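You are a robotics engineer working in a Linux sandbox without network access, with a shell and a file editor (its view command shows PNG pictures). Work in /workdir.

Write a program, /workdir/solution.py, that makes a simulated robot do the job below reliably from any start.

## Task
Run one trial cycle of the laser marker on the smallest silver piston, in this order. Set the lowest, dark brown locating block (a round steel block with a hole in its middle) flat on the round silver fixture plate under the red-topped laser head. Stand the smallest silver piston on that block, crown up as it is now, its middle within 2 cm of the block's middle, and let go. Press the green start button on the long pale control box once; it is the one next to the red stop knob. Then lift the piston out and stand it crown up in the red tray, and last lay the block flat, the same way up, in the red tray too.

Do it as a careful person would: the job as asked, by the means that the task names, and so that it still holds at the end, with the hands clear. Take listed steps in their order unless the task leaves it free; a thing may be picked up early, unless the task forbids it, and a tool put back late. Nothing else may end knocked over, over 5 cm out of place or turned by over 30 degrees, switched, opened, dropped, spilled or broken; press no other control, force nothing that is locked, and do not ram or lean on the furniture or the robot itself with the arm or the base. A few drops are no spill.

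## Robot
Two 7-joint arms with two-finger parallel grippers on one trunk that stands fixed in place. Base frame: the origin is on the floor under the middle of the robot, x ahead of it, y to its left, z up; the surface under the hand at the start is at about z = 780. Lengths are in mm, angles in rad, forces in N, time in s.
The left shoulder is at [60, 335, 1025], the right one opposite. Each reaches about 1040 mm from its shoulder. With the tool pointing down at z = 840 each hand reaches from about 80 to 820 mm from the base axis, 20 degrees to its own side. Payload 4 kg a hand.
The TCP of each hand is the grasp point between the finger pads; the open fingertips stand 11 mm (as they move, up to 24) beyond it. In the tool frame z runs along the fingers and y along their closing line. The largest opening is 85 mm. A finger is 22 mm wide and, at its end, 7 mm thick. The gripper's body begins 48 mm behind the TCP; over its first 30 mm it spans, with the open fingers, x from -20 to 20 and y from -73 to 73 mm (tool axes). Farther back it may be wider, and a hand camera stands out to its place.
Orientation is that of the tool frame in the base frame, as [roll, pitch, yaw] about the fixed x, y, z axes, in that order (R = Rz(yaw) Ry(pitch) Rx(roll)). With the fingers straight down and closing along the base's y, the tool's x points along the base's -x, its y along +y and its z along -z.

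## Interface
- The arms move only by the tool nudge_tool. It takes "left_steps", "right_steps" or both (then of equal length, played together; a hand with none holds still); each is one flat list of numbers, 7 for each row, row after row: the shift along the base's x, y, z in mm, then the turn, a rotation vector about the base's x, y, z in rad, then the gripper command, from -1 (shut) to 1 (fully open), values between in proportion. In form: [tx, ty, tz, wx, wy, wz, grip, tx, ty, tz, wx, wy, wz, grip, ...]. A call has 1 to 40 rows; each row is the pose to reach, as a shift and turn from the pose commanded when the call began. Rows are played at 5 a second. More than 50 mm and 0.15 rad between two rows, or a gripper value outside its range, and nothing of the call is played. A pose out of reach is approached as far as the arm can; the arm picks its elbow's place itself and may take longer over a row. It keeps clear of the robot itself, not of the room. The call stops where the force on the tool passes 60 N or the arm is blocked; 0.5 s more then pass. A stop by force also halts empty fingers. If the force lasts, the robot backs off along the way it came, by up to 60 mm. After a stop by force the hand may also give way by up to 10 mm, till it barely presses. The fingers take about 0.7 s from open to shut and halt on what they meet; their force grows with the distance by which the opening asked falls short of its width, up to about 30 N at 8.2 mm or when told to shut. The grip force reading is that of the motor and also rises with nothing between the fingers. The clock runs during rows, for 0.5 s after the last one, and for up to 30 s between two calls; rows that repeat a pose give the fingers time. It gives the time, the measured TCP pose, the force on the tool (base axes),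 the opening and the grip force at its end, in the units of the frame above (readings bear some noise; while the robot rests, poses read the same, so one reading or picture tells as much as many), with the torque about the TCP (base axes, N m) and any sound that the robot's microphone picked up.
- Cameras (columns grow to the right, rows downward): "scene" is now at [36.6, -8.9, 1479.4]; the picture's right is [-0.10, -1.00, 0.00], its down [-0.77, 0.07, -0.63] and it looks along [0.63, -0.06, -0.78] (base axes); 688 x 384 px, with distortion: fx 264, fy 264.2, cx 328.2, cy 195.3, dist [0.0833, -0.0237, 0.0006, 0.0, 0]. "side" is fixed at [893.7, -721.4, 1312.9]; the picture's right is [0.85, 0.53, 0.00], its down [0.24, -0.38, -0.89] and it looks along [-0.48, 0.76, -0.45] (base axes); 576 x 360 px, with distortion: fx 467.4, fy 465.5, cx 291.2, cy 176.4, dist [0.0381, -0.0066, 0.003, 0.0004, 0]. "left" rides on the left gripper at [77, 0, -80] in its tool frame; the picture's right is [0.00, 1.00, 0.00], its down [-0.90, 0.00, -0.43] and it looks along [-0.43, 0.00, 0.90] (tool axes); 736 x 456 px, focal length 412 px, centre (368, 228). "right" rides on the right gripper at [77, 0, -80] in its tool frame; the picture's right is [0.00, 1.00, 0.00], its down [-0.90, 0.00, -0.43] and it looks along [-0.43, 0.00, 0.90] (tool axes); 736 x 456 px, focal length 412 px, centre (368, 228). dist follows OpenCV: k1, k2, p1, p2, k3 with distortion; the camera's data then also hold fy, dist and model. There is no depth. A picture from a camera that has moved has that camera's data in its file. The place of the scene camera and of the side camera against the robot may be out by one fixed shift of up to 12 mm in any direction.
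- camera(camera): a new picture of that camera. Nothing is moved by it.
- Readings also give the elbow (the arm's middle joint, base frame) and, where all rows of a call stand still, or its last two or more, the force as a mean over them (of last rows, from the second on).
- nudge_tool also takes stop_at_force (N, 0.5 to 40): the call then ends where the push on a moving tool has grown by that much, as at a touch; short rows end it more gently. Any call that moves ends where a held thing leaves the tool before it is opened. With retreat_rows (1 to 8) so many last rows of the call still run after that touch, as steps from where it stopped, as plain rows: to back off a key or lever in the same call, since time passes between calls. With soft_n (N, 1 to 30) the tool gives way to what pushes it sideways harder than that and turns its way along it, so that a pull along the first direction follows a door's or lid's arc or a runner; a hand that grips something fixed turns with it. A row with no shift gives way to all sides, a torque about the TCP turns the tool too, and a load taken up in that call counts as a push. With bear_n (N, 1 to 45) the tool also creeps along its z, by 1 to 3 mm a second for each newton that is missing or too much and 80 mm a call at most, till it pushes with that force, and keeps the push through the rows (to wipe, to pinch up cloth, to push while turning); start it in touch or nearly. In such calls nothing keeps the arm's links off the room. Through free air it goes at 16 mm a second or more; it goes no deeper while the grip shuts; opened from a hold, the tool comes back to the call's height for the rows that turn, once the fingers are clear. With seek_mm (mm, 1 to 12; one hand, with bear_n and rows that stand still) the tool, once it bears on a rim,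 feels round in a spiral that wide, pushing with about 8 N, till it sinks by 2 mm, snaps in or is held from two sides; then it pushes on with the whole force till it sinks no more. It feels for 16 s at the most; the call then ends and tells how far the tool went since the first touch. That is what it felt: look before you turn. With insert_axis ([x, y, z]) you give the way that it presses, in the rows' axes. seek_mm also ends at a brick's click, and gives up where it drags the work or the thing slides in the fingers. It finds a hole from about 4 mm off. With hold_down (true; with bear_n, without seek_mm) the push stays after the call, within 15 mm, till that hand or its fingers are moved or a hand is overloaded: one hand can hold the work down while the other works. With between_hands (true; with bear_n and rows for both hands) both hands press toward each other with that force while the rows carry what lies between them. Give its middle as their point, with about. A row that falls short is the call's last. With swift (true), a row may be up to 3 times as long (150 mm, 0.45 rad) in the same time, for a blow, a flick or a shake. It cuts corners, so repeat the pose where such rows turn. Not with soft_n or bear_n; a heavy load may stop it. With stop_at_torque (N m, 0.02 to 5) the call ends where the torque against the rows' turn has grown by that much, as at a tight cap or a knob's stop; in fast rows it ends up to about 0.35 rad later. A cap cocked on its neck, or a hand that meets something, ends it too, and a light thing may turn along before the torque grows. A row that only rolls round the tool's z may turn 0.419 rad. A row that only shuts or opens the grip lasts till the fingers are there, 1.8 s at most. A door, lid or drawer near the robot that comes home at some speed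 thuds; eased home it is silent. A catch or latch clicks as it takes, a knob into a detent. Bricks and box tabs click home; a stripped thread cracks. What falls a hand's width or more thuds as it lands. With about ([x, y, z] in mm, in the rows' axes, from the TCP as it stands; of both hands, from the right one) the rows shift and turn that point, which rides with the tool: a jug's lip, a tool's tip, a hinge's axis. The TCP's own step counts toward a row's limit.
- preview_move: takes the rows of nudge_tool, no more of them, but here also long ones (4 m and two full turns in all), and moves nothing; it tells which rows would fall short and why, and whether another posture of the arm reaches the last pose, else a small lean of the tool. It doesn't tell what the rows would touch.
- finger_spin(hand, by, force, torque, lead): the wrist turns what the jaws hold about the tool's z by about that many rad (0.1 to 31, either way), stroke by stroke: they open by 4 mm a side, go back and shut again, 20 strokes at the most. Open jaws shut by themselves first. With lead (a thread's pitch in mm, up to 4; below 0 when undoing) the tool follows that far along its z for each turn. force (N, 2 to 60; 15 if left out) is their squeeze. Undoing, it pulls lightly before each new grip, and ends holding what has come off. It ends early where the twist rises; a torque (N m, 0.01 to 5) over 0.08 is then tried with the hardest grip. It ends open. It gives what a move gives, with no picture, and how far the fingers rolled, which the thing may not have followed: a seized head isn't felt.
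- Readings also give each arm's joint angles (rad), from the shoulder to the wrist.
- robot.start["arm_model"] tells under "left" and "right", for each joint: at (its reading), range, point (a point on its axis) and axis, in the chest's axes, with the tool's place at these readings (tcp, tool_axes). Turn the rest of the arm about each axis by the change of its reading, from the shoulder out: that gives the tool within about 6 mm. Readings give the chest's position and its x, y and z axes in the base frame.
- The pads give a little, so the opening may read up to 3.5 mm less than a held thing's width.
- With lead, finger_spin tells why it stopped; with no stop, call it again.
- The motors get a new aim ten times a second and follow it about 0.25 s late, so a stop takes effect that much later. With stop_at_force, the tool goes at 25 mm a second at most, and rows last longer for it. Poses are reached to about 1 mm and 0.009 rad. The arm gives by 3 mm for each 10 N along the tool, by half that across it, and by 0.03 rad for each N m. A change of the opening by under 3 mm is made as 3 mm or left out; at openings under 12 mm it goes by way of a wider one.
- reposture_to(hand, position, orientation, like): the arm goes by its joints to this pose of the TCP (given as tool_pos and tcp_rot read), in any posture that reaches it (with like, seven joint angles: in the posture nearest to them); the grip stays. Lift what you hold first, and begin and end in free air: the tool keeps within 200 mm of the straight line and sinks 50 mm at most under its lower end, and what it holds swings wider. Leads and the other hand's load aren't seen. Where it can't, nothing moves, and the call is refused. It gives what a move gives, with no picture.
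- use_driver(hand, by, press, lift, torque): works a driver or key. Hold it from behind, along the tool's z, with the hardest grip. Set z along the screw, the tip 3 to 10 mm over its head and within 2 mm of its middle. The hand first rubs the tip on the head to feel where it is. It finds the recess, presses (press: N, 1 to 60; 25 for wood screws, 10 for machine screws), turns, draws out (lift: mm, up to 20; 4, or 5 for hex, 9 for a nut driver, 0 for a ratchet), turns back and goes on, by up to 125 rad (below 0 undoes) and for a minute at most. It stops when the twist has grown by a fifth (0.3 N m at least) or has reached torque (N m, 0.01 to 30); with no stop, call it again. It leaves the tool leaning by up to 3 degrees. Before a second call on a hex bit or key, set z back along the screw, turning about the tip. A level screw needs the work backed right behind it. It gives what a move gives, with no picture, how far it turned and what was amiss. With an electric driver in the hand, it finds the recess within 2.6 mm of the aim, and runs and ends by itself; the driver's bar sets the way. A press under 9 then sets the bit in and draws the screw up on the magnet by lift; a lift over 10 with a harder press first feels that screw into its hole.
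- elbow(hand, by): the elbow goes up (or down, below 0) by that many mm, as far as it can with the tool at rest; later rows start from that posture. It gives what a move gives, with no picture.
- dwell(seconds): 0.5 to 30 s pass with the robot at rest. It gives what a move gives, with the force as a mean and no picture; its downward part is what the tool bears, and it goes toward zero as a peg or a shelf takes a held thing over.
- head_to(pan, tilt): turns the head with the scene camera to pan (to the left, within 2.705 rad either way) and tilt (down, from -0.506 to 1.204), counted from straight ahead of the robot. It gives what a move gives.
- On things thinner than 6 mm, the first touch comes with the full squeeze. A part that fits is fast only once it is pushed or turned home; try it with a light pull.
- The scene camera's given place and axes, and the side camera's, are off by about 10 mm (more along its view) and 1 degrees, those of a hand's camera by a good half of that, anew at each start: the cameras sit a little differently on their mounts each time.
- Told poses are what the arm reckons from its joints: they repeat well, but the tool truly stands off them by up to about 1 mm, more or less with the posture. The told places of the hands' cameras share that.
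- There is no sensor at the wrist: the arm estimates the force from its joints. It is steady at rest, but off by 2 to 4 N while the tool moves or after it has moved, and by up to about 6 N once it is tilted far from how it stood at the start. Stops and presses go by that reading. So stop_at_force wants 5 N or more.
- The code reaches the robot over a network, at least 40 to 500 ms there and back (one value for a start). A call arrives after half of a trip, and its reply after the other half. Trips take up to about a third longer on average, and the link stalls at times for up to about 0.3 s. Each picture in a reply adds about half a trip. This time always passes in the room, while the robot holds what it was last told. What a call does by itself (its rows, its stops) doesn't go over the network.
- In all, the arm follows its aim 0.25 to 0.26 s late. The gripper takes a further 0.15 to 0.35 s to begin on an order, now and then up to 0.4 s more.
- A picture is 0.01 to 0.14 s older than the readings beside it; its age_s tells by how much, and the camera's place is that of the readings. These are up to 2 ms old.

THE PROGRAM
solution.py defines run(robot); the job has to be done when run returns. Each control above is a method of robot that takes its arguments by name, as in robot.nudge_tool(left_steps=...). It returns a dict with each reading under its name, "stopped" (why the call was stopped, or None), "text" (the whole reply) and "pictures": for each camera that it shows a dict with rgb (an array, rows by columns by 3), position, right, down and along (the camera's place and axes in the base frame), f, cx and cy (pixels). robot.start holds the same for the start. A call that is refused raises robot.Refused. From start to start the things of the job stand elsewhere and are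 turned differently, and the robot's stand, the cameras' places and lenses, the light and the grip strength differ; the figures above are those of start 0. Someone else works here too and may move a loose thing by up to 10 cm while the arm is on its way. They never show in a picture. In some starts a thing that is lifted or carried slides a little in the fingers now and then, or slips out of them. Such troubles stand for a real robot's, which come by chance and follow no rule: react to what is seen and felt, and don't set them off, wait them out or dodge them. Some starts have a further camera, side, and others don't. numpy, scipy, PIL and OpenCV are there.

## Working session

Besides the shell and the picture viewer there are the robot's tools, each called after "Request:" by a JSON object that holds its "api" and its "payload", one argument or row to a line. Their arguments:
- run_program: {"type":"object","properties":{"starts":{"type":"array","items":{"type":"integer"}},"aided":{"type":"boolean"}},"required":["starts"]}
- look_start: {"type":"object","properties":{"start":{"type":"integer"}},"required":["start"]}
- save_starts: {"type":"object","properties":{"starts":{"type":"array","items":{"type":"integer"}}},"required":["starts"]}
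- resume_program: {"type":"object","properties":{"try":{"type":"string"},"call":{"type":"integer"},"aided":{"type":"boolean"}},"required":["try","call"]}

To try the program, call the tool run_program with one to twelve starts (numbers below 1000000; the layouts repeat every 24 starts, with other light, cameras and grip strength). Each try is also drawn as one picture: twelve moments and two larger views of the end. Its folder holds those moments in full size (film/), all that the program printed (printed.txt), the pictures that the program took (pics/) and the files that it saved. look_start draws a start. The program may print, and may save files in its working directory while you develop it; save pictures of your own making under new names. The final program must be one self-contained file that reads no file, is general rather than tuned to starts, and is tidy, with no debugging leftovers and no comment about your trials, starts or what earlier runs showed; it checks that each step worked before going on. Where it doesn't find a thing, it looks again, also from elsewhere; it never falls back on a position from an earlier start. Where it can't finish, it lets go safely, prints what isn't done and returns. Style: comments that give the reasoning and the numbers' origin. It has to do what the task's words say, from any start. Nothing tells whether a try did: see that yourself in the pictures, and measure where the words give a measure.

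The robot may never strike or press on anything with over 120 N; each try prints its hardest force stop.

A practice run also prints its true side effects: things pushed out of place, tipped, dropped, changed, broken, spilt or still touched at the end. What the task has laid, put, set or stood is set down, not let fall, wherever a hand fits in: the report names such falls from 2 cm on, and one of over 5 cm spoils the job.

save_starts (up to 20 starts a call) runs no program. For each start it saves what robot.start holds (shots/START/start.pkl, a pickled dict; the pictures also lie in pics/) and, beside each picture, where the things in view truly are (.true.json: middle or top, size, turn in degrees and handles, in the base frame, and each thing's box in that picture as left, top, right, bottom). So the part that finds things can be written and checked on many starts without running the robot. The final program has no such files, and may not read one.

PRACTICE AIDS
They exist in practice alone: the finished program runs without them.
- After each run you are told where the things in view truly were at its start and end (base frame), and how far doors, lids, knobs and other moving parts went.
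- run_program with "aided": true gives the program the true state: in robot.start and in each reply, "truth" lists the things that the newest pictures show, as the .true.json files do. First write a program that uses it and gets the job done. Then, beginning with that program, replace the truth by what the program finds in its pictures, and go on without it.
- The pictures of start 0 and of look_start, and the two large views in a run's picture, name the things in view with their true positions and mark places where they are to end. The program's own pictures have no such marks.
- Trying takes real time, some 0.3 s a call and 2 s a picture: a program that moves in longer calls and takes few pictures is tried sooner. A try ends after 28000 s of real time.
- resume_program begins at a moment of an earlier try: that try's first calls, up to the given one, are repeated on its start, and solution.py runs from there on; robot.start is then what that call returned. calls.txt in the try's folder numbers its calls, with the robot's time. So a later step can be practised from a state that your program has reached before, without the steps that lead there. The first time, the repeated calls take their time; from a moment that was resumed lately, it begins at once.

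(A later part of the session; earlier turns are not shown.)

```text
truly, at the end (base frame, mm): low dark locating block middle [349.0, -208.0, 801.0], turned 68.0 degrees; marking fixture top [741.0, 256.0, 781.0], turned -90.0 degrees; small silver piston middle [428.0, -261.0, 808.0], turned -1.0 degrees; green start button middle [538.0, -325.0, 826.0], slid to -0.0 (shut 0.0, open 2.0); reject tray top [387.0, -233.0, 784.0], turned 146.0 degrees; red reject tray middle [387.0, -233.0, 802.0], turned 146.0 degrees; red stop knob middle [538.0, -391.0, 852.0], slid to 0.0 (shut 0.0, open 7.0); extractor switch middle [535.0, -458.0, 834.0], turned to 40.0 degrees (shut -40.0, open 40.0); dark piston middle [657.0, -87.0, 822.0], turned 28.0 degrees; grade dial middle [535.0, -522.0, 834.0], turned to -45.0 degrees (shut -45.0, open 45.0); computer mouse middle [685.0, -350.0, 802.0], turned -78.0 degrees; blue mouse mat middle [725.0, -307.0, 781.0], turned -78.0 degrees; dark piston middle [684.0, 34.0, 822.0], turned -75.0 degrees; blue reset button middle [538.0, -581.0, 826.0], slid to -0.0 (shut 0.0, open 2.0)
truly, parts that move: green start button slides from 0 (shut) to 2 (open) mm: -0 at the start, -0 to -0 on the way, -0 at the end; red stop knob slides from 0 (shut) to 7 (open) mm: 0 at the start, 0 to 0 on the way, 0 at the end; extractor switch turns from -40 (shut) to 40 (open) degrees: 40 at the start, 40 to 40 on the way, 40 at the end; grade dial turns from -45 (shut) to 45 (open) degrees: -45 at the start, -45 to -45 on the way, -45 at the end; blue reset button slides from 0 (shut) to 2 (open) mm: -0 at the start, -0 to -0 on the way, -0 at the end; laser head slides from 0 (shut) to 60 (open) mm: -0 at the start, -0 to -0 on the way, -0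 at the end; power button slides from 0 (shut) to 2 (open) mm: -0 at the start, -0 to -0 on the way, -0 at the end; bench scale tare button slides from 0 (shut) to 2 (open) mm: -0 at the start, -0 to -0 on the way, -0 at the end
0.2, -11.2] w 70.4 42.4 q [-0.48, 1.244, -1.372, 1.585, -1.295, -1.107, 1.901] t 192.7 None []
   SEEN lifted low dark locating block low dark locating block [745.0, 255.0, 805.0] -> [745.0, 254.0, 849.0] tilt 5 yaw 101.0 101.0 rel [ -0.1  -0.4 -12.9]
go [621. 256. 862.] 0.00  -> [620.9 256.4 862.1] F [0.9, 1.3, -10.0] w 70.4 42.1 q [-0.586, 1.155, -1.415, 2.018, -1.225, -1.196, 1.564] t 195.3 None []
go [521. 206. 863.] 0.00  -> [521.1 205.3 863.2] F [-0.4, 0.8, -9.6] w 70.4 42.1 q [-0.438, 1.08, -1.452, 2.264, -1.26, -1.34, 1.21] t 196.6 None []
   SEEN carry low dark locating block low dark locating block [745.0, 254.0, 849.0] -> [521.0, 205.0, 851.0] tilt 4 yaw 101.0 101.0 rel [ -0.1  -0.3 -12.2]
tray low dark locating block [ 349.69330924 -207.83631934] -0.5805800081819477 -0.5911820702342525
go [ 350. -208.  863.] -0.58  -> [ 350.1 -207.2  862.7] F [-0.5, 0.4, -8.3] w 70.4 42.4 q [0.574, 1.176, -1.351, 1.766, -1.293, -1.405, 1.332] t 202.4 None []
   SEEN over tray low dark locating block low dark locating block [521.0, 205.0, 851.0] -> [349.0, -207.0, 850.0] tilt 5 yaw 101.0 68.0 rel [ -1.1   0.2 -12.7]
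   SEEN  low dark locating block [349.0, -207.0, 850.0] -> [349.0, -207.0, 850.0] tilt 5 yaw 68.0 68.0 rel [ -1.1   0.2 -12.7]
go [ 350. -208.  819.] -0.58  -> [ 350.  -207.7  819.4] F [-0.5, 0.5, -9.2] w 70.4 42.2 q [0.59, 1.25, -1.299, 1.787, -1.206, -1.391, 1.271] t 205.0 None []
   SEEN above low dark locating block low dark locating block [349.0, -207.0, 850.0] -> [349.0, -208.0, 807.0] tilt 5 yaw 68.0 68.0 rel [ -1.   -0.3 -12.4]
go [ 350. -208.  801.] -0.58  -> [ 349.1 -207.   813.4] F [-0.1, 0.4, -8.1] w 70.4 42.4 q [0.595, 1.255, -1.285, 1.791, -1.199, -1.384, 1.258] t 207.3 stopped in row 8 (left hand): the force on the tool changed by as much as was asked; the commanded pose now lies on the row's line, as far along as the tool got []
   TEXT ["stopped in row 8 (left hand): the force on the tool changed by as much as was asked; the commanded pose now lies on the row's line, as far along as the tool got"]
   SEEN down low dark locating block low dark locating block [349.0, -208.0, 807.0] -> [348.0, -208.0, 801.0] tilt 0 yaw 68.0 68.0 rel [ -1.1  -1.  -12.4]
jaws -> [ 348.7 -208.5  813.1] F [-1.2, 0.2, 0.1] w 85.2 0.0 q [0.599, 1.255, -1.283, 1.787, -1.199, -1.382, 1.26] t 209.6 None []
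go [ 350. -208.  950.] -0.58  -> [ 350.4 -207.1  949.5] F [-0.2, 0.3, -0.7] w 85.2 0.0 q [0.548, 1.047, -1.463, 1.684, -1.447, -1.454, 1.468] t 212.3 None []

start 4: the program ran to its end; ended at 203 s after 126 calls; force stops 0; side effects: none; picture: runs/005_start4/film.png
truly, at the start (base frame, mm): low dark locating block middle [492.0, 221.0, 797.0], turned 167.0 degrees; marking fixture top [741.0, 306.0, 781.0], turned -90.0 degrees; small silver piston middle [299.0, 203.0, 804.0], turned -54.0 degrees; green start button middle [538.0, -275.0, 826.0], slid to -0.0 (shut 0.0, open 2.0); reject tray top [403.0, -221.0, 784.0], turned -141.0 degrees; red reject tray middle [403.0, -221.0, 802.0], turned -141.0 degrees; red stop knob middle [538.0, -341.0, 852.0], slid to 0.0 (shut 0.0, open 7.0); dark piston middle [657.0, -37.0, 822.0], turned 28.0 degrees; extractor switch middle [535.0, -408.0, 834.0], turned to 40.0 degrees (shut -40.0, open 40.0)
truly, at the end (base frame, mm): low dark locating block middle [439.0, -193.0, 801.0], turned 160.0 degrees; marking fixture top [741.0, 306.0, 781.0], turned -90.0 degrees; small silver piston middle [365.0, -253.0, 808.0], turned -27.0 degrees; green start button middle [538.0, -275.0, 826.0], slid to -0.0 (shut 0.0, open 2.0); reject tray top [403.0, -221.0, 784.0], turned -141.0 degrees; red reject tray middle [403.0, -221.0, 802.0], turned -141.0 degrees; red stop knob middle [538.0, -341.0, 852.0], slid to 0.0 (shut 0.0, open 7.0); extractor switch middle [535.0, -408.0, 834.0], turned to 40.0 degrees (shut -40.0, open 40.0); dark piston middle [657.0, -37.0, 822.0], turned 28.0 degrees; computer mouse middle [685.0, -300.0, 802.0], turned -78.0 degrees; grade dial middle [535.0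, -472.0, 834.0], turned to -45.0 degrees (shut -45.0, open 45.0); blue mouse mat middle [725.0, -257.0, 781.0], turned -78.0 degrees; silver piston middle [783.0, -190.0, 821.0], turned -30.0 degrees; blue reset button middle [538.0, -531.0, 826.0], slid to -0.0 (shut 0.0, open 2.0); dark piston middle [684.0, 84.0, 822.0], turned -75.0 degrees; small cleaning brush middle [640.0, -500.0, 797.0], turned -90.0 degrees
truly, parts that move: green start button slides from 0 (shut) to 2 (open) mm: -0 at the start, -0 to -0 on the way, -0 at the end; red stop knob slides from 0 (shut) to 7 (open) mm: 0 at the start, 0 to 0 on the way, 0 at the end; extractor switch turns from -40 (shut) to 40 (open) degrees: 40 at the start, 40 to 40 on the way, 40 at the end; grade dial turns from -45 (shut) to 45 (open) degrees: -45 at the start, -45 to -45 on the way, -45 at the end; laser head slides from 0 (shut) to 60 (open) mm: -0 at the start, -0 to -0 on the way, -0 at the end; power button slides from 0 (shut) to 2 (open) mm: -0 at the start, -0 to -0 on the way, -0 at the end; blue reset button slides from 0 (shut) to 2 (open) mm: -0 at the start, -0 to -0 on the way, -0 at the end; bench scale tare button slides from 0 (shut) to 2 (open) mm: -0 at the start, -0 to -0 on the way, -0 at the end
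1 q [-0.588, 1.218, -1.347, 1.616, -1.328, -1.03, 1.962] t 182.6 None []
   SEEN lifted low dark locating block low dark locating block [742.0, 306.0, 805.0] -> [742.0, 307.0, 855.0] tilt 0 yaw -152.0 -151.0 rel [ 0.   0.4 -7. ]
go [621. 306. 862.] 0.00  -> [620.8 306.1 861.9] F [1.9, -2.5, -6.5] w 71.5 42.6 q [-0.719, 1.131, -1.4, 2.037, -1.23, -1.098, 1.642] t 185.2 None []
go [521. 256. 863.] 0.00  -> [521.7 255.8 863.5] F [1.8, -1.0, -9.9] w 71.5 42.3 q [-0.597, 1.056, -1.445, 2.32, -1.222, -1.26, 1.271] t 186.7 None []
   SEEN carry low dark locating block low dark locating block [742.0, 307.0, 855.0] -> [522.0, 256.0, 856.0] tilt 0 yaw -151.0 -151.0 rel [ 0.3  0.2 -7.5]
tray low dark locating block [ 437.97156827 -192.6805824 ] -0.849221883351769 1.7879941325053985
go [ 438. -193.  863.] -0.85  -> [ 437.7 -192.7  862.3] F [1.7, -2.7, -7.9] w 71.5 42.1 q [0.293, 1.204, -1.381, 1.744, -1.285, -1.107, 1.812] t 192.2 None []
   SEEN over tray low dark locating block low dark locating block [522.0, 256.0, 856.0] -> [438.0, -193.0, 855.0] tilt 0 yaw -151.0 160.0 rel [ 0.3 -0.3 -7.3]
go [ 438. -193.  819.] -0.85  -> [ 437.9 -193.1  819.8] F [0.9, -2.3, -8.6] w 71.5 42.3 q [0.307, 1.276, -1.326, 1.77, -1.169, -1.098, 1.738] t 195.0 None []
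   SEEN above low dark locating block low dark locating block [438.0, -192.0, 855.0] -> [438.0, -193.0, 813.0] tilt 0 yaw 160.0 160.0 rel [ 0.1  0.1 -6.8]
go [ 438. -193.  801.] -0.85  -> [ 437.1 -191.6  808.2] F [0.4, -1.2, -7.9] w 71.5 42.3 q [0.309, 1.288, -1.306, 1.772, -1.157, -1.08, 1.724] t 198.3 stopped in row 12 (left hand): the force on the tool changed by as much as was asked; the commanded pose now lies on the row's line, as far along as the tool got []
   TEXT ["stopped in row 12 (left hand): the force on the tool changed by as much as was asked; the commanded pose now lies on the row's line, as far along as the tool got"]
   SEEN down low dark locating block low dark locating block [438.0, -193.0, 813.0] -> [437.0, -192.0, 801.0] tilt 0 yaw 160.0 160.0 rel [-0.1 -0.4 -7.2]
jaws -> [ 438.2 -192.5  808.3] F [0.6, -3.1, 0.5] w 84.7 0.0 q [0.309, 1.288, -1.304, 1.766, -1.159, -1.079, 1.728] t 200.0 None []
   SEEN let go low dark locating block low dark locating block [437.0, -192.0, 801.0] -> [439.0, -193.0, 801.0] tilt 0 yaw 160.0 160.0 rel [ 0.8 -0.5 -7.3]
go [ 438. -193.  950.] -0.85  -> [ 437.8 -192.4  950.5] F [1.7, -1.2, 1.4] w 84.7 0.2 q [0.272, 1.068, -1.48, 1.665, -1.477, -1.157, 1.946] t 202.9 None []

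start 5: the program ran to its end; ended at 195 s after 126 calls; force stops 0; side effects: none; picture: runs/005_start5/film.png
truly, at the start (base frame, mm): low dark locating block middle [467.0, 229.0, 797.0], turned -75.0 degrees; marking fixture top [741.0, 256.0, 781.0], turned -90.0 degrees; small silver piston middle [267.0, 114.0, 804.0], turned -102.0 degrees; green start button middle [538.0, -325.0, 826.0], slid to -0.0 (shut 0.0, open 2.0); reject tray top [327.0, -63.0, 784.0], turned 120.0 degrees; red reject tray middle [327.0, -63.0, 802.0], turned 120.0 degrees; red stop knob middle [538.0, -391.0, 852.0], slid to 0.0 (shut 0.0, open 7.0); dark piston middle [657.0, -87.0, 822.0], turned 28.0 degrees; extractor switch middle [535.0, -458.0, 834.0], turned to 40.0 degrees (shut -40.0, open 40.0); dark piston middle [684.0, 34.0, 822.0], turned -75.0 degrees; computer mouse middle [685.0, -350.0, 802.0], turned -78.0 degrees
truly, at the end (base frame, mm): low dark locating block middle [304.0, -25.0, 801.0], turned -177.0 degrees; marking fixture top [741.0, 256.0, 781.0], turned -90.0 degrees; small silver piston middle [353.0, -107.0, 808.0], turned -43.0 degrees; green start button middle [538.0, -325.0, 826.0], slid to -0.0 (shut 0.0, open 2.0); reject tray top [327.0, -63.0, 784.0], turned 120.0 degrees; red reject tray middle [327.0, -63.0, 802.0], turned 120.0 degrees; dark piston middle [657.0, -87.0, 822.0], turned 28.0 degrees; dark piston middle [684.0, 34.0, 822.0], turned -75.0 degrees; blue reset button middle [538.0, -581.0, 826.0], slid to -0.0 (shut 0.0, open 2.0); red stop knob middle [538.0, -391.0, 852.0], slid to 0.0 (shut 0.0, open 7.0); grade dial middle [535.0, -522.0, 834.0], turned to -45.0 degrees (shut -45.0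, open 45.0)
truly, parts that move: green start button slides from 0 (shut) to 2 (open) mm: -0 at the start, -0 to -0 on the way, -0 at the end; red stop knob slides from 0 (shut) to 7 (open) mm: 0 at the start, 0 to 0 on the way, 0 at the end; extractor switch turns from -40 (shut) to 40 (open) degrees: 40 at the start, 40 to 40 on the way, 40 at the end; blue reset button slides from 0 (shut) to 2 (open) mm: -0 at the start, -0 to -0 on the way, -0 at the end; grade dial turns from -45 (shut) to 45 (open) degrees: -45 at the start, -45 to -45 on the way, -45 at the end; laser head slides from 0 (shut) to 60 (open) mm: -0 at the start, -0 to -0 on the way, -0 at the end; power button slides from 0 (shut) to 2 (open) mm: -0 at the start, -0 to -0 on the way, -0 at the end; bench scale tare button slides from 0 (shut) to 2 (open) mm: -0 at the start, -0 to -0 on the way, -0 at the end
6 812.6] F [1.3, -1.6, 0.2] w 72.0 42.9 q [-0.473, 1.278, -1.262, 1.628, -1.21, -1.014, 1.798] t 170.0 None []
go [742. 255. 862.] 0.00  -> [741.7 255.  861.5] F [0.4, 0.1, -10.7] w 72.0 42.4 q [-0.475, 1.211, -1.332, 1.595, -1.319, -1.075, 1.878] t 171.7 None []
   SEEN lifted low dark locating block low dark locating block [742.0, 255.0, 805.0] -> [743.0, 255.0, 854.0] tilt 0 yaw -24.0 -23.0 rel [ 1.3  0.  -7.5]
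go [621. 256. 862.] 0.00  -> [621.9 256.4 862.8] F [0.1, 0.0, -9.6] w 72.0 42.1 q [-0.583, 1.121, -1.381, 2.012, -1.241, -1.148, 1.559] t 174.3 None []
go [521. 206. 863.] 0.00  -> [521.  206.5 862.8] F [0.3, -0.4, -11.0] w 72.0 41.9 q [-0.438, 1.047, -1.417, 2.271, -1.257, -1.297, 1.19] t 175.9 None []
   SEEN carry low dark locating block low dark locating block [743.0, 255.0, 854.0] -> [521.0, 206.0, 855.0] tilt 0 yaw -23.0 -24.0 rel [ 0.  -0.5 -7.8]
tray low dark locating block [304.5        -24.02885683] -2.672933613221359 -3.0120240199121167
go [304. -24. 863.] -2.67  -> [304.1 -24.2 862.7] F [0.0, 0.5, -9.0] w 72.0 42.7 q [0.18, 0.836, -0.675, 1.663, -0.12, 1.019, 2.009] t 184.2 None []
   SEEN over tray low dark locating block low dark locating block [521.0, 206.0, 855.0] -> [304.0, -25.0, 855.0] tilt 0 yaw -24.0 -177.0 rel [-0.1 -0.8 -7.7]
go [304. -24. 819.] -2.67  -> [305.  -24.1 819.1] F [0.0, -0.6, -9.1] w 72.0 42.2 q [0.192, 0.916, -0.653, 1.684, -0.091, 0.93, 2.033] t 186.8 None []
   SEEN above low dark locating block low dark locating block [304.0, -25.0, 855.0] -> [305.0, -24.0, 811.0] tilt 0 yaw -177.0 -176.0 rel [ 0.   0.1 -8.1]
go [304. -24. 801.] -2.67  -> [304.1 -24.6 809.3] F [-0.8, 0.8, -8.1] w 72.0 42.5 q [0.201, 0.932, -0.648, 1.688, -0.077, 0.909, 2.037] t 189.8 stopped in row 11 (left hand): the force on the tool changed by as much as was asked; the commanded pose now lies on the row's line, as far along as the tool got []
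   TEXT ["stopped in row 11 (left hand): the force on the tool changed by as much as was asked; the commanded pose now lies on the row's line, as far along as the tool got"]
   SEEN down low dark locating block low dark locating block [305.0, -24.0, 811.0] -> [304.0, -25.0, 801.0] tilt 0 yaw -176.0 -177.0 rel [-0.1 -0.4 -8.3]
jaws -> [304.1 -24.5 809.3] F [-1.1, 0.5, 1.4] w 85.3 0.1 q [0.194, 0.935, -0.653, 1.689, -0.079, 0.906, 2.046] t 191.4 None []
go [304. -24. 950.] -2.68  -> [304.5 -24.3 950.3] F [-1.4, 1.4, 1.1] w 85.3 0.0 q [0.147, 0.705, -0.745, 1.569, -0.148, 1.218, 1.936] t 194.3 None []

start 6: the program ran to its end; ended at 197 s after 126 calls; force stops 0; side effects: none; picture: runs/005_start6/film.png
truly, at the start (base frame, mm): low dark locating block middle [483.0, -167.0, 797.0], turned 95.0 degrees; marking fixture top [741.0, 256.0, 781.0], turned -90.0 degrees; small silver piston middle [361.0, 140.0, 804.0], turned 143.0 degrees; green start button middle [538.0, -325.0, 826.0], slid to -0.0 (shut 0.0, open 2.0); reject tray top [363.0, -407.0, 784.0], turned -113.0 degrees; dark piston middle [684.0, 34.0, 822.0], turned -75.0 degrees; red stop knob middle [538.0, -391.0, 852.0], slid to 0.0 (shut 0.0, open 7.0); dark piston middle [657.0, -87.0, 822.0], turned 28.0 degrees; red reject tray middle [363.0, -407.0, 802.0], turned -113.0 degrees; extractor switch middle [535.0, -458.0, 834.0], turned to 40.0 degrees (shut -40.0, open 40.0)
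truly, at the end (base frame, mm): low dark locating block middle [382.0, -367.0, 801.0], turned 127.0 degrees; marking fixture top [741.0, 256.0, 781.0], turned -90.0 degrees; small silver piston middle [344.0, -454.0, 808.0], turned 178.0 degrees; green start button middle [538.0, -325.0, 826.0], slid to -0.0 (shut 0.0, open 2.0); reject tray top [363.0, -407.0, 784.0], turned -113.0 degrees; red reject tray middle [363.0, -407.0, 802.0], turned -113.0 degrees; red stop knob middle [538.0, -391.0, 852.0], slid to 0.0 (shut 0.0, open 7.0); extractor switch middle [535.0, -458.0, 834.0], turned to 40.0 degrees (shut -40.0, open 40.0); grade dial middle [535.0, -522.0, 834.0], turned to -45.0 degrees (shut -45.0, open 45.0); blue reset button middle [538.0, -581.0, 826.0], slid to -0.0 (shut 0.0, open 2.0); computer mouse middle [685.0, -350.0, 802.0], turned -78.0 degrees; small cleaning brush middle [640.0, -550.0, 797.0], turned -90.0 degrees; blue mouse mat middle [725.0, -307.0, 781.0], turned -78.0 degrees; keyboard drawer middle [358.0, -620.0, 650.0], slid to 0.0 (shut 0.0, open 240.0); rubber stamp middle [630.0, -641.0, 819.0], turned -90.0 degrees; dark piston middle [657.0, -87.0, 822.0], turned 28.0 degrees
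truly, parts that move: green start button slides from 0 (shut) to 2 (open) mm: -0 at the start, -0 to -0 on the way, -0 at the end; red stop knob slides from 0 (shut) to 7 (open) mm: 0 at the start, 0 to 0 on the way, 0 at the end; extractor switch turns from -40 (shut) to 40 (open) degrees: 40 at the start, 40 to 40 on the way, 40 at the end; blue reset button slides from 0 (shut) to 2 (open) mm: -0 at the start, -0 to -0 on the way, -0 at the end; grade dial turns from -45 (shut) to 45 (open) degrees: -45 at the start, -45 to -45 on the way, -45 at the end; laser head slides from 0 (shut) to 60 (open) mm: -0 at the start, -0 to -0 on the way, -0 at the end; power button slides from 0 (shut) to 2 (open) mm: -0 at the start, -0 to -0 on the way, -0 at the end; bench scale tare button slides from 0 (shut) to 2 (open) mm: -0 at the start, -0 to -0 on the way, -0 at the end
1, -11.1] w 70.8 33.7 q [0.384, 0.763, 0.387, 1.63, -0.801, 0.216, 0.555] t 173.7 None []
   SEEN lifted low dark locating block low dark locating block [742.0, 257.0, 805.0] -> [743.0, 257.0, 854.0] tilt 0 yaw 146.0 146.0 rel [ 0.4  0.6 -7.8]
go [621. 256. 862.] 0.00  -> [620.9 254.9 861.1] F [-1.9, 0.2, -10.8] w 70.8 33.8 q [0.246, 0.56, 0.072, 2.042, -0.77, -0.112, 0.593] t 176.9 None []
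go [521. 206. 863.] 0.00  -> [521.1 205.6 864.5] F [0.1, 1.4, -11.3] w 70.8 34.1 q [0.398, 0.45, -0.026, 2.293, -0.937, -0.316, 0.571] t 178.3 None []
   SEEN carry low dark locating block low dark locating block [743.0, 257.0, 854.0] -> [522.0, 206.0, 857.0] tilt 0 yaw 146.0 146.0 rel [ 0.9  0.4 -7.5]
tray low dark locating block [ 380.58290078 -365.57728159] -0.34164173281137766 -0.31202401991207607
go [ 381. -366.  863.] -0.34  -> [ 380.5 -365.1  861.3] F [-1.0, 1.6, -10.9] w 70.4 33.8 q [1.215, 1.073, -0.333, 0.92, -2.149, -1.028, 1.677] t 185.2 None []
   SEEN over tray low dark locating block low dark locating block [522.0, 206.0, 857.0] -> [381.0, -365.0, 850.0] tilt 3 yaw 146.0 126.0 rel [  0.5   0.1 -11.3]
   SEEN  low dark locating block [381.0, -365.0, 850.0] -> [381.0, -365.0, 850.0] tilt 3 yaw 126.0 126.0 rel [  0.5   0.1 -11.3]
go [ 381. -366.  819.] -0.34  -> [ 380.6 -365.5  820.2] F [-1.0, -0.2, -8.5] w 70.4 34.1 q [1.225, 1.115, -0.29, 0.958, -2.131, -0.951, 1.609] t 187.7 None []
   SEEN above low dark locating block low dark locating block [381.0, -365.0, 850.0] -> [381.0, -365.0, 809.0] tilt 3 yaw 126.0 126.0 rel [  0.4   0.5 -11.2]
go [ 381. -366.  801.] -0.34  -> [ 381.  -367.   811.8] F [0.2, 1.7, -6.5] w 70.4 33.5 q [1.234, 1.134, -0.283, 0.951, -2.115, -0.948, 1.585] t 191.4 stopped in row 13 (left hand): the force on the tool changed by as much as was asked; the commanded pose now lies on the row's line, as far along as the tool got []
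   TEXT ["stopped in row 13 (left hand): the force on the tool changed by as much as was asked; the commanded pose now lies on the row's line, as far along as the tool got"]
   SEEN down low dark locating block low dark locating block [381.0, -365.0, 809.0] -> [382.0, -367.0, 801.0] tilt 0 yaw 126.0 127.0 rel [  1.    0.  -10.8]
jaws -> [ 380.4 -365.6  805.4] F [-1.0, 1.3, 0.7] w 85.1 0.0 q [1.234, 1.134, -0.278, 0.974, -2.103, -0.925, 1.559] t 193.8 None []
go [ 381. -366.  950.] -0.34  -> [ 381.3 -365.4  950.9] F [-0.6, 1.1, 0.5] w 85.1 0.0 q [1.213, 0.991, -0.372, 0.808, -2.206, -1.173, 1.808] t 196.7 None []

start 7: the program ran to its end; ended at 218 s after 126 calls; force stops 0; side effects: none; picture: runs/005_start7/film.png
truly, at the start (base frame, mm): low dark locating block middle [424.0, -8.0, 797.0], turned -179.0 degrees; marking fixture top [741.0, 306.0, 781.0], turned -90.0 degrees; small silver piston middle [484.0, 153.0, 804.0], turned -139.0 degrees; green start button middle [538.0, -275.0, 826.0], slid to -0.0 (shut 0.0, open 2.0); reject tray top [286.0, -144.0, 784.0], turned -90.0 degrees; red stop knob middle [538.0, -341.0, 852.0], slid to 0.0 (shut 0.0, open 7.0); red reject tray middle [286.0, -144.0, 802.0], turned -90.0 degrees; extractor switch middle [535.0, -408.0, 834.0], turned to 40.0 degrees (shut -40.0, open 40.0); dark piston middle [684.0, 84.0, 822.0], turned -75.0 degrees; dark piston middle [657.0, -37.0, 822.0], turned 28.0 degrees; grade dial middle [535.0, -472.0, 834.0], turned to -45.0 degrees (shut -45.0, open 45.0); computer mouse middle [685.0, -300.0, 802.0], turned -78.0 degrees
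truly, at the end (base frame, mm): low dark locating block middle [286.0, -101.0, 801.0], turned 156.0 degrees; marking fixture top [741.0, 306.0, 781.0], turned -90.0 degrees; small silver piston middle [285.0, -194.0, 808.0], turned 174.0 degrees; green start button middle [538.0, -275.0, 826.0], slid to -0.0 (shut 0.0, open 2.0); reject tray top [286.0, -144.0, 784.0], turned -90.0 degrees; red reject tray middle [286.0, -144.0, 802.0], turned -90.0 degrees; red stop knob middle [538.0, -341.0, 852.0], slid to 0.0 (shut 0.0, open 7.0); dark piston middle [657.0, -37.0, 822.0], turned 28.0 degrees; extractor switch middle [535.0, -408.0, 834.0], turned to 40.0 degrees (shut -40.0, open 40.0)
truly, parts that move: green start button slides from 0 (shut) to 2 (open) mm: -0 at the start, -0 to -0 on the way, -0 at the end; red stop knob slides from 0 (shut) to 7 (open) mm: 0 at the start, 0 to 0 on the way, 0 at the end; extractor switch turns from -40 (shut) to 40 (open) degrees: 40 at the start, 40 to 40 on the way, 40 at the end; grade dial turns from -45 (shut) to 45 (open) degrees: -45 at the start, -45 to -45 on the way, -45 at the end; laser head slides from 0 (shut) to 60 (open) mm: -0 at the start, -0 to -0 on the way, -0 at the end; blue reset button slides from 0 (shut) to 2 (open) mm: -0 at the start, -0 to -0 on the way, -0 at the end; bench scale tare button slides from 0 (shut) to 2 (open) mm: -0 at the start, -0 to -0 on the way, -0 at the end; keyboard drawer slides from 0 (shut) to 240 (open) mm: 0 at the start, 0 to 0 on the way, 0 at the end
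62.] 0.00  -> [741.6 305.2 861. ] F [0.6, 1.0, -9.5] w 72.0 24.8 q [0.176, 0.737, 0.208, 1.642, -0.6, 0.178, 0.492] t 195.0 None []
   SEEN lifted low dark locating block low dark locating block [740.0, 303.0, 805.0] -> [742.0, 304.0, 853.0] tilt 0 yaw -113.0 -113.0 rel [ 0.4 -1.2 -8. ]
go [621. 306. 862.] 0.00  -> [620.7 306.2 862.9] F [0.4, 0.2, -10.6] w 72.0 24.2 q [0.019, 0.55, -0.056, 2.061, -0.559, -0.119, 0.518] t 197.9 None []
go [521. 256. 863.] 0.00  -> [521.4 255.6 863. ] F [-0.3, 0.9, -9.7] w 72.0 25.0 q [0.185, 0.438, -0.094, 2.344, -0.646, -0.319, 0.426] t 199.5 None []
   SEEN carry low dark locating block low dark locating block [742.0, 304.0, 853.0] -> [522.0, 255.0, 855.0] tilt 1 yaw -113.0 -113.0 rel [ 0.6 -0.6 -8. ]
tray low dark locating block [286. -99.] -1.5906968201879852 -0.78067921388597
go [286. -99. 863.] -1.59  -> [286.5 -98.4 863.7] F [1.5, 1.4, -8.7] w 72.0 24.6 q [0.271, 0.635, -0.761, 2.173, 0.201, 0.0, 0.578] t 205.8 None []
   SEEN over tray low dark locating block low dark locating block [522.0, 255.0, 855.0] -> [286.0, -99.0, 855.0] tilt 0 yaw -113.0 156.0 rel [-0.5 -0.6 -8.7]
go [286. -99. 819.] -1.59  -> [285.1 -99.2 818.5] F [0.2, 0.7, -9.5] w 72.0 24.7 q [0.36, 0.735, -0.644, 2.213, 0.213, -0.162, 0.602] t 209.1 None []
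   SEEN above low dark locating block low dark locating block [286.0, -99.0, 855.0] -> [285.0, -100.0, 811.0] tilt 1 yaw 156.0 156.0 rel [-0.1 -0.8 -7.5]
go [286. -99. 801.] -1.59  -> [286.6 -98.2 808.8] F [2.1, 0.7, -10.4] w 72.0 24.5 q [0.37, 0.756, -0.627, 2.204, 0.222, -0.166, 0.611] t 212.1 stopped in row 10 (left hand): the force on the tool changed by as much as was asked; the commanded pose now lies on the row's line, as far along as the tool got []
   TEXT ["stopped in row 10 (left hand): the force on the tool changed by as much as was asked; the commanded pose now lies on the row's line, as far along as the tool got"]
   SEEN down low dark locating block low dark locating block [285.0, -100.0, 811.0] -> [286.0, -99.0, 801.0] tilt 0 yaw 156.0 156.0 rel [-0.6 -0.8 -7.8]
jaws -> [285.7 -99.2 808.8] F [1.6, 0.9, 1.4] w 85.2 0.1 q [0.374, 0.756, -0.625, 2.204, 0.22, -0.168, 0.611] t 214.0 None []
   SEEN let go low dark locating block low dark locating block [286.0, -99.0, 801.0] -> [286.0, -101.0, 801.0] tilt 0 yaw 156.0 156.0 rel [ 0.3 -1.8 -7.8]
go [286. -99. 950.] -1.59  -> [286.6 -98.9 950.8] F [1.1, 0.9, -1.2] w 85.2 0.0 q [0.059, 0.497, -1.028, 2.068, 0.145, 0.278, 0.553] t 217.1 None []

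start 8: the program ran to its end; ended at 202 s after 126 calls; force stops 0; side effects: none; picture: runs/005_start8/film.png
truly, at the start (base frame, mm): low dark locating block middle [491.0, 33.0, 797.0], turned -27.0 degrees; marking fixture top [791.0, 256.0, 781.0], turned -90.0 degrees; small silver piston middle [455.0, 316.0, 804.0], turned -63.0 degrees; green start button middle [588.0, -325.0, 826.0], slid to -0.0 (shut 0.0, open 2.0); reject tray top [435.0, -185.0, 784.0], turned 149.0 degrees; red reject tray middle [435.0, -185.0, 802.0], turned 149.0 degrees; red stop knob middle [588.0, -391.0, 852.0], slid to 0.0 (shut 0.0, open 7.0); dark piston middle [707.0, -87.0, 822.0], turned 28.0 degrees; extractor switch middle [585.0, -458.0, 834.0], turned to 40.0 degrees (shut -40.0, open 40.0); dark piston middle [734.0, 34.0, 822.0], turned -75.0 degrees
truly, at the end (base frame, mm): low dark locating block middle [398.0, -163.0, 801.0], turned -22.0 degrees; marking fixture top [791.0, 256.0, 781.0], turned -90.0 degrees; small silver piston middle [479.0, -211.0, 808.0], turned -46.0 degrees; green start button middle [588.0, -325.0, 826.0], slid to -0.0 (shut 0.0, open 2.0); reject tray top [435.0, -185.0, 784.0], turned 149.0 degrees; red reject tray middle [435.0, -185.0, 802.0], turned 149.0 degrees; red stop knob middle [588.0, -391.0, 852.0], slid to 0.0 (shut 0.0, open 7.0); dark piston middle [707.0, -87.0, 822.0], turned 28.0 degrees; extractor switch middle [585.0, -458.0, 834.0], turned to 40.0 degrees (shut -40.0, open 40.0); dark piston middle [734.0, 34.0, 822.0], turned -75.0 degrees; computer mouse middle [735.0, -350.0, 802.0], turned -78.0 degrees; grade dial middle [585.0, -522.0, 834.0], turned to -45.0 degrees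 (shut -45.0, open 45.0); blue mouse mat middle [775.0, -307.0, 781.0], turned -78.0 degrees
truly, parts that move: green start button slides from 0 (shut) to 2 (open) mm: -0 at the start, -0 to -0 on the way, -0 at the end; red stop knob slides from 0 (shut) to 7 (open) mm: 0 at the start, 0 to 0 on the way, 0 at the end; extractor switch turns from -40 (shut) to 40 (open) degrees: 40 at the start, 40 to 40 on the way, 40 at the end; laser head slides from 0 (shut) to 60 (open) mm: -0 at the start, -0 to -0 on the way, -0 at the end; power button slides from 0 (shut) to 2 (open) mm: -0 at the start, -0 to -0 on the way, -0 at the end; grade dial turns from -45 (shut) to 45 (open) degrees: -45 at the start, -45 to -45 on the way, -45 at the end; blue reset button slides from 0 (shut) to 2 (open) mm: -0 at the start, -0 to -0 on the way, -0 at the end; bench scale tare button slides from 0 (shut) to 2 (open) mm: -0 at the start, -0 to -0 on the way, -0 at the end
ng block low dark locating block [792.0, 257.0, 805.0] -> [794.0, 257.0, 855.0] tilt 0 yaw 8.0 8.0 rel [ 0.3  1.6 -7.3]
go [671. 256. 862.] 0.00  -> [671.  256.8 861.6] F [1.1, -1.3, -11.4] w 71.3 33.9 q [0.298, 0.632, 0.194, 1.88, -0.597, 0.023, 0.421] t 182.7 None []
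go [571. 206. 863.] 0.00  -> [571.6 206.  863.7] F [2.5, 0.3, -11.1] w 71.3 34.8 q [0.553, 0.515, 0.255, 2.159, -0.686, -0.152, 0.335] t 184.2 None []
   SEEN carry low dark locating block low dark locating block [794.0, 257.0, 855.0] -> [571.0, 206.0, 855.0] tilt 1 yaw 8.0 8.0 rel [-0.6  0.  -8.7]
tray low dark locating block [ 396.42747147 -161.82328663] -0.5255661590527635 -0.5127894429821747
go [ 396. -162.  863.] -0.53  -> [ 395.1 -162.3  862.4] F [-0.4, 2.7, -14.0] w 71.3 34.6 q [1.674, 0.752, 0.798, 1.885, -0.86, 0.194, 0.171] t 189.6 None []
   SEEN over tray low dark locating block low dark locating block [571.0, 206.0, 855.0] -> [396.0, -163.0, 856.0] tilt 1 yaw 8.0 -23.0 rel [ 0.9 -0.7 -6.4]
   SEEN  low dark locating block [396.0, -163.0, 856.0] -> [396.0, -162.0, 855.0] tilt 1 yaw -23.0 -23.0 rel [ 0.9  0.3 -7.4]
go [ 396. -162.  819.] -0.53  -> [ 397.7 -161.   819.4] F [2.1, 1.6, -11.3] w 71.3 34.7 q [1.536, 0.785, 0.59, 1.904, -0.899, 0.038, 0.208] t 192.5 None []
   SEEN above low dark locating block low dark locating block [396.0, -162.0, 855.0] -> [398.0, -161.0, 812.0] tilt 0 yaw -23.0 -22.0 rel [ 0.3  0.  -7.4]
go [ 396. -162.  801.] -0.53  -> [ 395.8 -162.3  808.8] F [1.0, 1.9, -10.0] w 71.3 34.6 q [1.527, 0.806, 0.565, 1.901, -0.899, 0.014, 0.202] t 195.7 stopped in row 11 (left hand): the force on the tool changed by as much as was asked; the commanded pose now lies on the row's line, as far along as the tool got []
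   TEXT ["stopped in row 11 (left hand): the force on the tool changed by as much as was asked; the commanded pose now lies on the row's line, as far along as the tool got"]
   SEEN down low dark locating block low dark locating block [398.0, -161.0, 812.0] -> [396.0, -162.0, 801.0] tilt 0 yaw -22.0 -22.0 rel [ 0.2  0.3 -7.8]
jaws -> [ 396.4 -162.1  807.8] F [2.2, 0.9, -3.5] w 85.1 0.0 q [1.52, 0.808, 0.557, 1.901, -0.897, 0.007, 0.202] t 198.1 None []
   SEEN let go low dark locating block low dark locating block [396.0, -162.0, 801.0] -> [398.0, -163.0, 801.0] tilt 0 yaw -22.0 -22.0 rel [ 1.6 -0.9 -6.8]
go [ 396. -162.  950.] -0.52  -> [ 396.1 -161.8  951.2] F [1.6, 1.1, -1.1] w 85.1 0.1 q [1.806, 0.651, 1.026, 1.794, -0.6, 0.438, -0.045] t 201.0 None []

start 9: the program ran to its end; ended at 223 s after 126 calls; force stops 0; side effects: none; picture: runs/005_start9/film.png
truly, at the start (base frame, mm): low dark locating block middle [264.0, 61.0, 797.0], turned -159.0 degrees; marking fixture top [741.0, 306.0, 781.0], turned -90.0 degrees; small silver piston middle [266.0, 230.0, 804.0], turned 157.0 degrees; green start button middle [538.0, -275.0, 826.0], slid to -0.0 (shut 0.0, open 2.0); reject tray top [388.0, -144.0, 784.0], turned 163.0 degrees; red reject tray middle [388.0, -144.0, 802.0], turned 163.0 degrees; red stop knob middle [538.0, -341.0, 852.0], slid to 0.0 (shut 0.0, open 7.0); extractor switch middle [535.0, -408.0, 834.0], turned to 40.0 degrees (shut -40.0, open 40.0); dark piston middle [657.0, -37.0, 822.0], turned 28.0 degrees; grade dial middle [535.0, -472.0, 834.0], turned to -45.0 degrees (shut -45.0, open 45.0); computer mouse middle [685.0, -300.0, 802.0], turned -78.0 degrees; dark piston middle [684.0, 84.0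, 822.0], turned -75.0 degrees; blue mouse mat middle [725.0, -257.0, 781.0], turned -78.0 degrees; blue reset button middle [538.0, -531.0, 826.0], slid to -0.0 (shut 0.0, open 2.0)
truly, at the end (base frame, mm): low dark locating block middle [345.0, -131.0, 801.0], turned -156.0 degrees; marking fixture top [741.0, 306.0, 781.0], turned -90.0 degrees; small silver piston middle [436.0, -158.0, 808.0], turned -163.0 degrees; green start button middle [538.0, -275.0, 826.0], slid to -0.0 (shut 0.0, open 2.0); reject tray top [388.0, -144.0, 784.0], turned 163.0 degrees; red reject tray middle [388.0, -144.0, 802.0], turned 163.0 degrees; red stop knob middle [538.0, -341.0, 852.0], slid to 0.0 (shut 0.0, open 7.0); dark piston middle [657.0, -37.0, 822.0], turned 28.0 degrees; extractor switch middle [535.0, -408.0, 834.0], turned to 40.0 degrees (shut -40.0, open 40.0); computer mouse middle [685.0, -300.0, 802.0], turned -78.0 degrees; grade dial middle [535.0, -472.0, 834.0], turned to -45.0 degrees (shut -45.0, open 45.0); dark piston middle [684.0, 84.0, 822.0], turned -75.0 degrees; blue mouse mat middle [725.0, -257.0, 781.0], turned -78.0 degrees
truly, parts that move: green start button slides from 0 (shut) to 2 (open) mm: -0 at the start, -0 to -0 on the way, -0 at the end; red stop knob slides from 0 (shut) to 7 (open) mm: 0 at the start, 0 to 0 on the way, 0 at the end; extractor switch turns from -40 (shut) to 40 (open) degrees: 40 at the start, 40 to 40 on the way, 40 at the end; grade dial turns from -45 (shut) to 45 (open) degrees: -45 at the start, -45 to -45 on the way, -45 at the end; blue reset button slides from 0 (shut) to 2 (open) mm: -0 at the start, -0 to -0 on the way, -0 at the end; laser head slides from 0 (shut) to 60 (open) mm: -0 at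 the start, -0 to -0 on the way, -0 at the end; power button slides from 0 (shut) to 2 (open) mm: -0 at the start, -0 to -0 on the way, -0 at the end; bench scale tare button slides from 0 (shut) to 2 (open) mm: -0 at the start, -0 to -0 on the way, -0 at the end
[-3.1, 2.3, -11.0] w 72.0 24.4 q [0.255, 0.749, 0.337, 1.639, -0.901, 0.232, 0.742] t 199.4 None []
   SEEN lifted low dark locating block low dark locating block [742.0, 306.0, 804.0] -> [743.0, 306.0, 855.0] tilt 1 yaw -46.0 -46.0 rel [-0.4  0.1 -7.4]
go [621. 306. 862.] 0.00  -> [620.4 306.4 861.4] F [-0.8, 0.9, -10.4] w 72.0 25.4 q [-0.103, 0.567, -0.22, 2.061, -0.894, -0.18, 0.887] t 203.1 None []
go [521. 256. 863.] 0.00  -> [521.  255.5 863.8] F [-1.9, 2.5, -10.3] w 72.0 24.6 q [-0.021, 0.464, -0.365, 2.337, -0.885, -0.41, 0.691] t 204.6 None []
   SEEN carry low dark locating block low dark locating block [743.0, 306.0, 855.0] -> [521.0, 256.0, 856.0] tilt 1 yaw -46.0 -46.0 rel [ 0.   0.5 -7.8]
tray low dark locating block [ 344.96628598 -130.84327329] -1.9218027206612682 -0.6120240199121256
go [ 345. -131.  863.] -1.92  -> [ 345.4 -129.8  862.6] F [-1.9, 0.2, -9.7] w 72.0 24.5 q [0.18, 0.834, -0.822, 1.796, -0.009, 0.44, 1.201] t 210.6 None []
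   SEEN over tray low dark locating block low dark locating block [521.0, 256.0, 856.0] -> [345.0, -130.0, 856.0] tilt 1 yaw -46.0 -156.0 rel [-0.4 -0.2 -6.6]
   SEEN  low dark locating block [345.0, -130.0, 856.0] -> [345.0, -129.0, 856.0] tilt 1 yaw -156.0 -156.0 rel [-0.4  0.8 -6.6]
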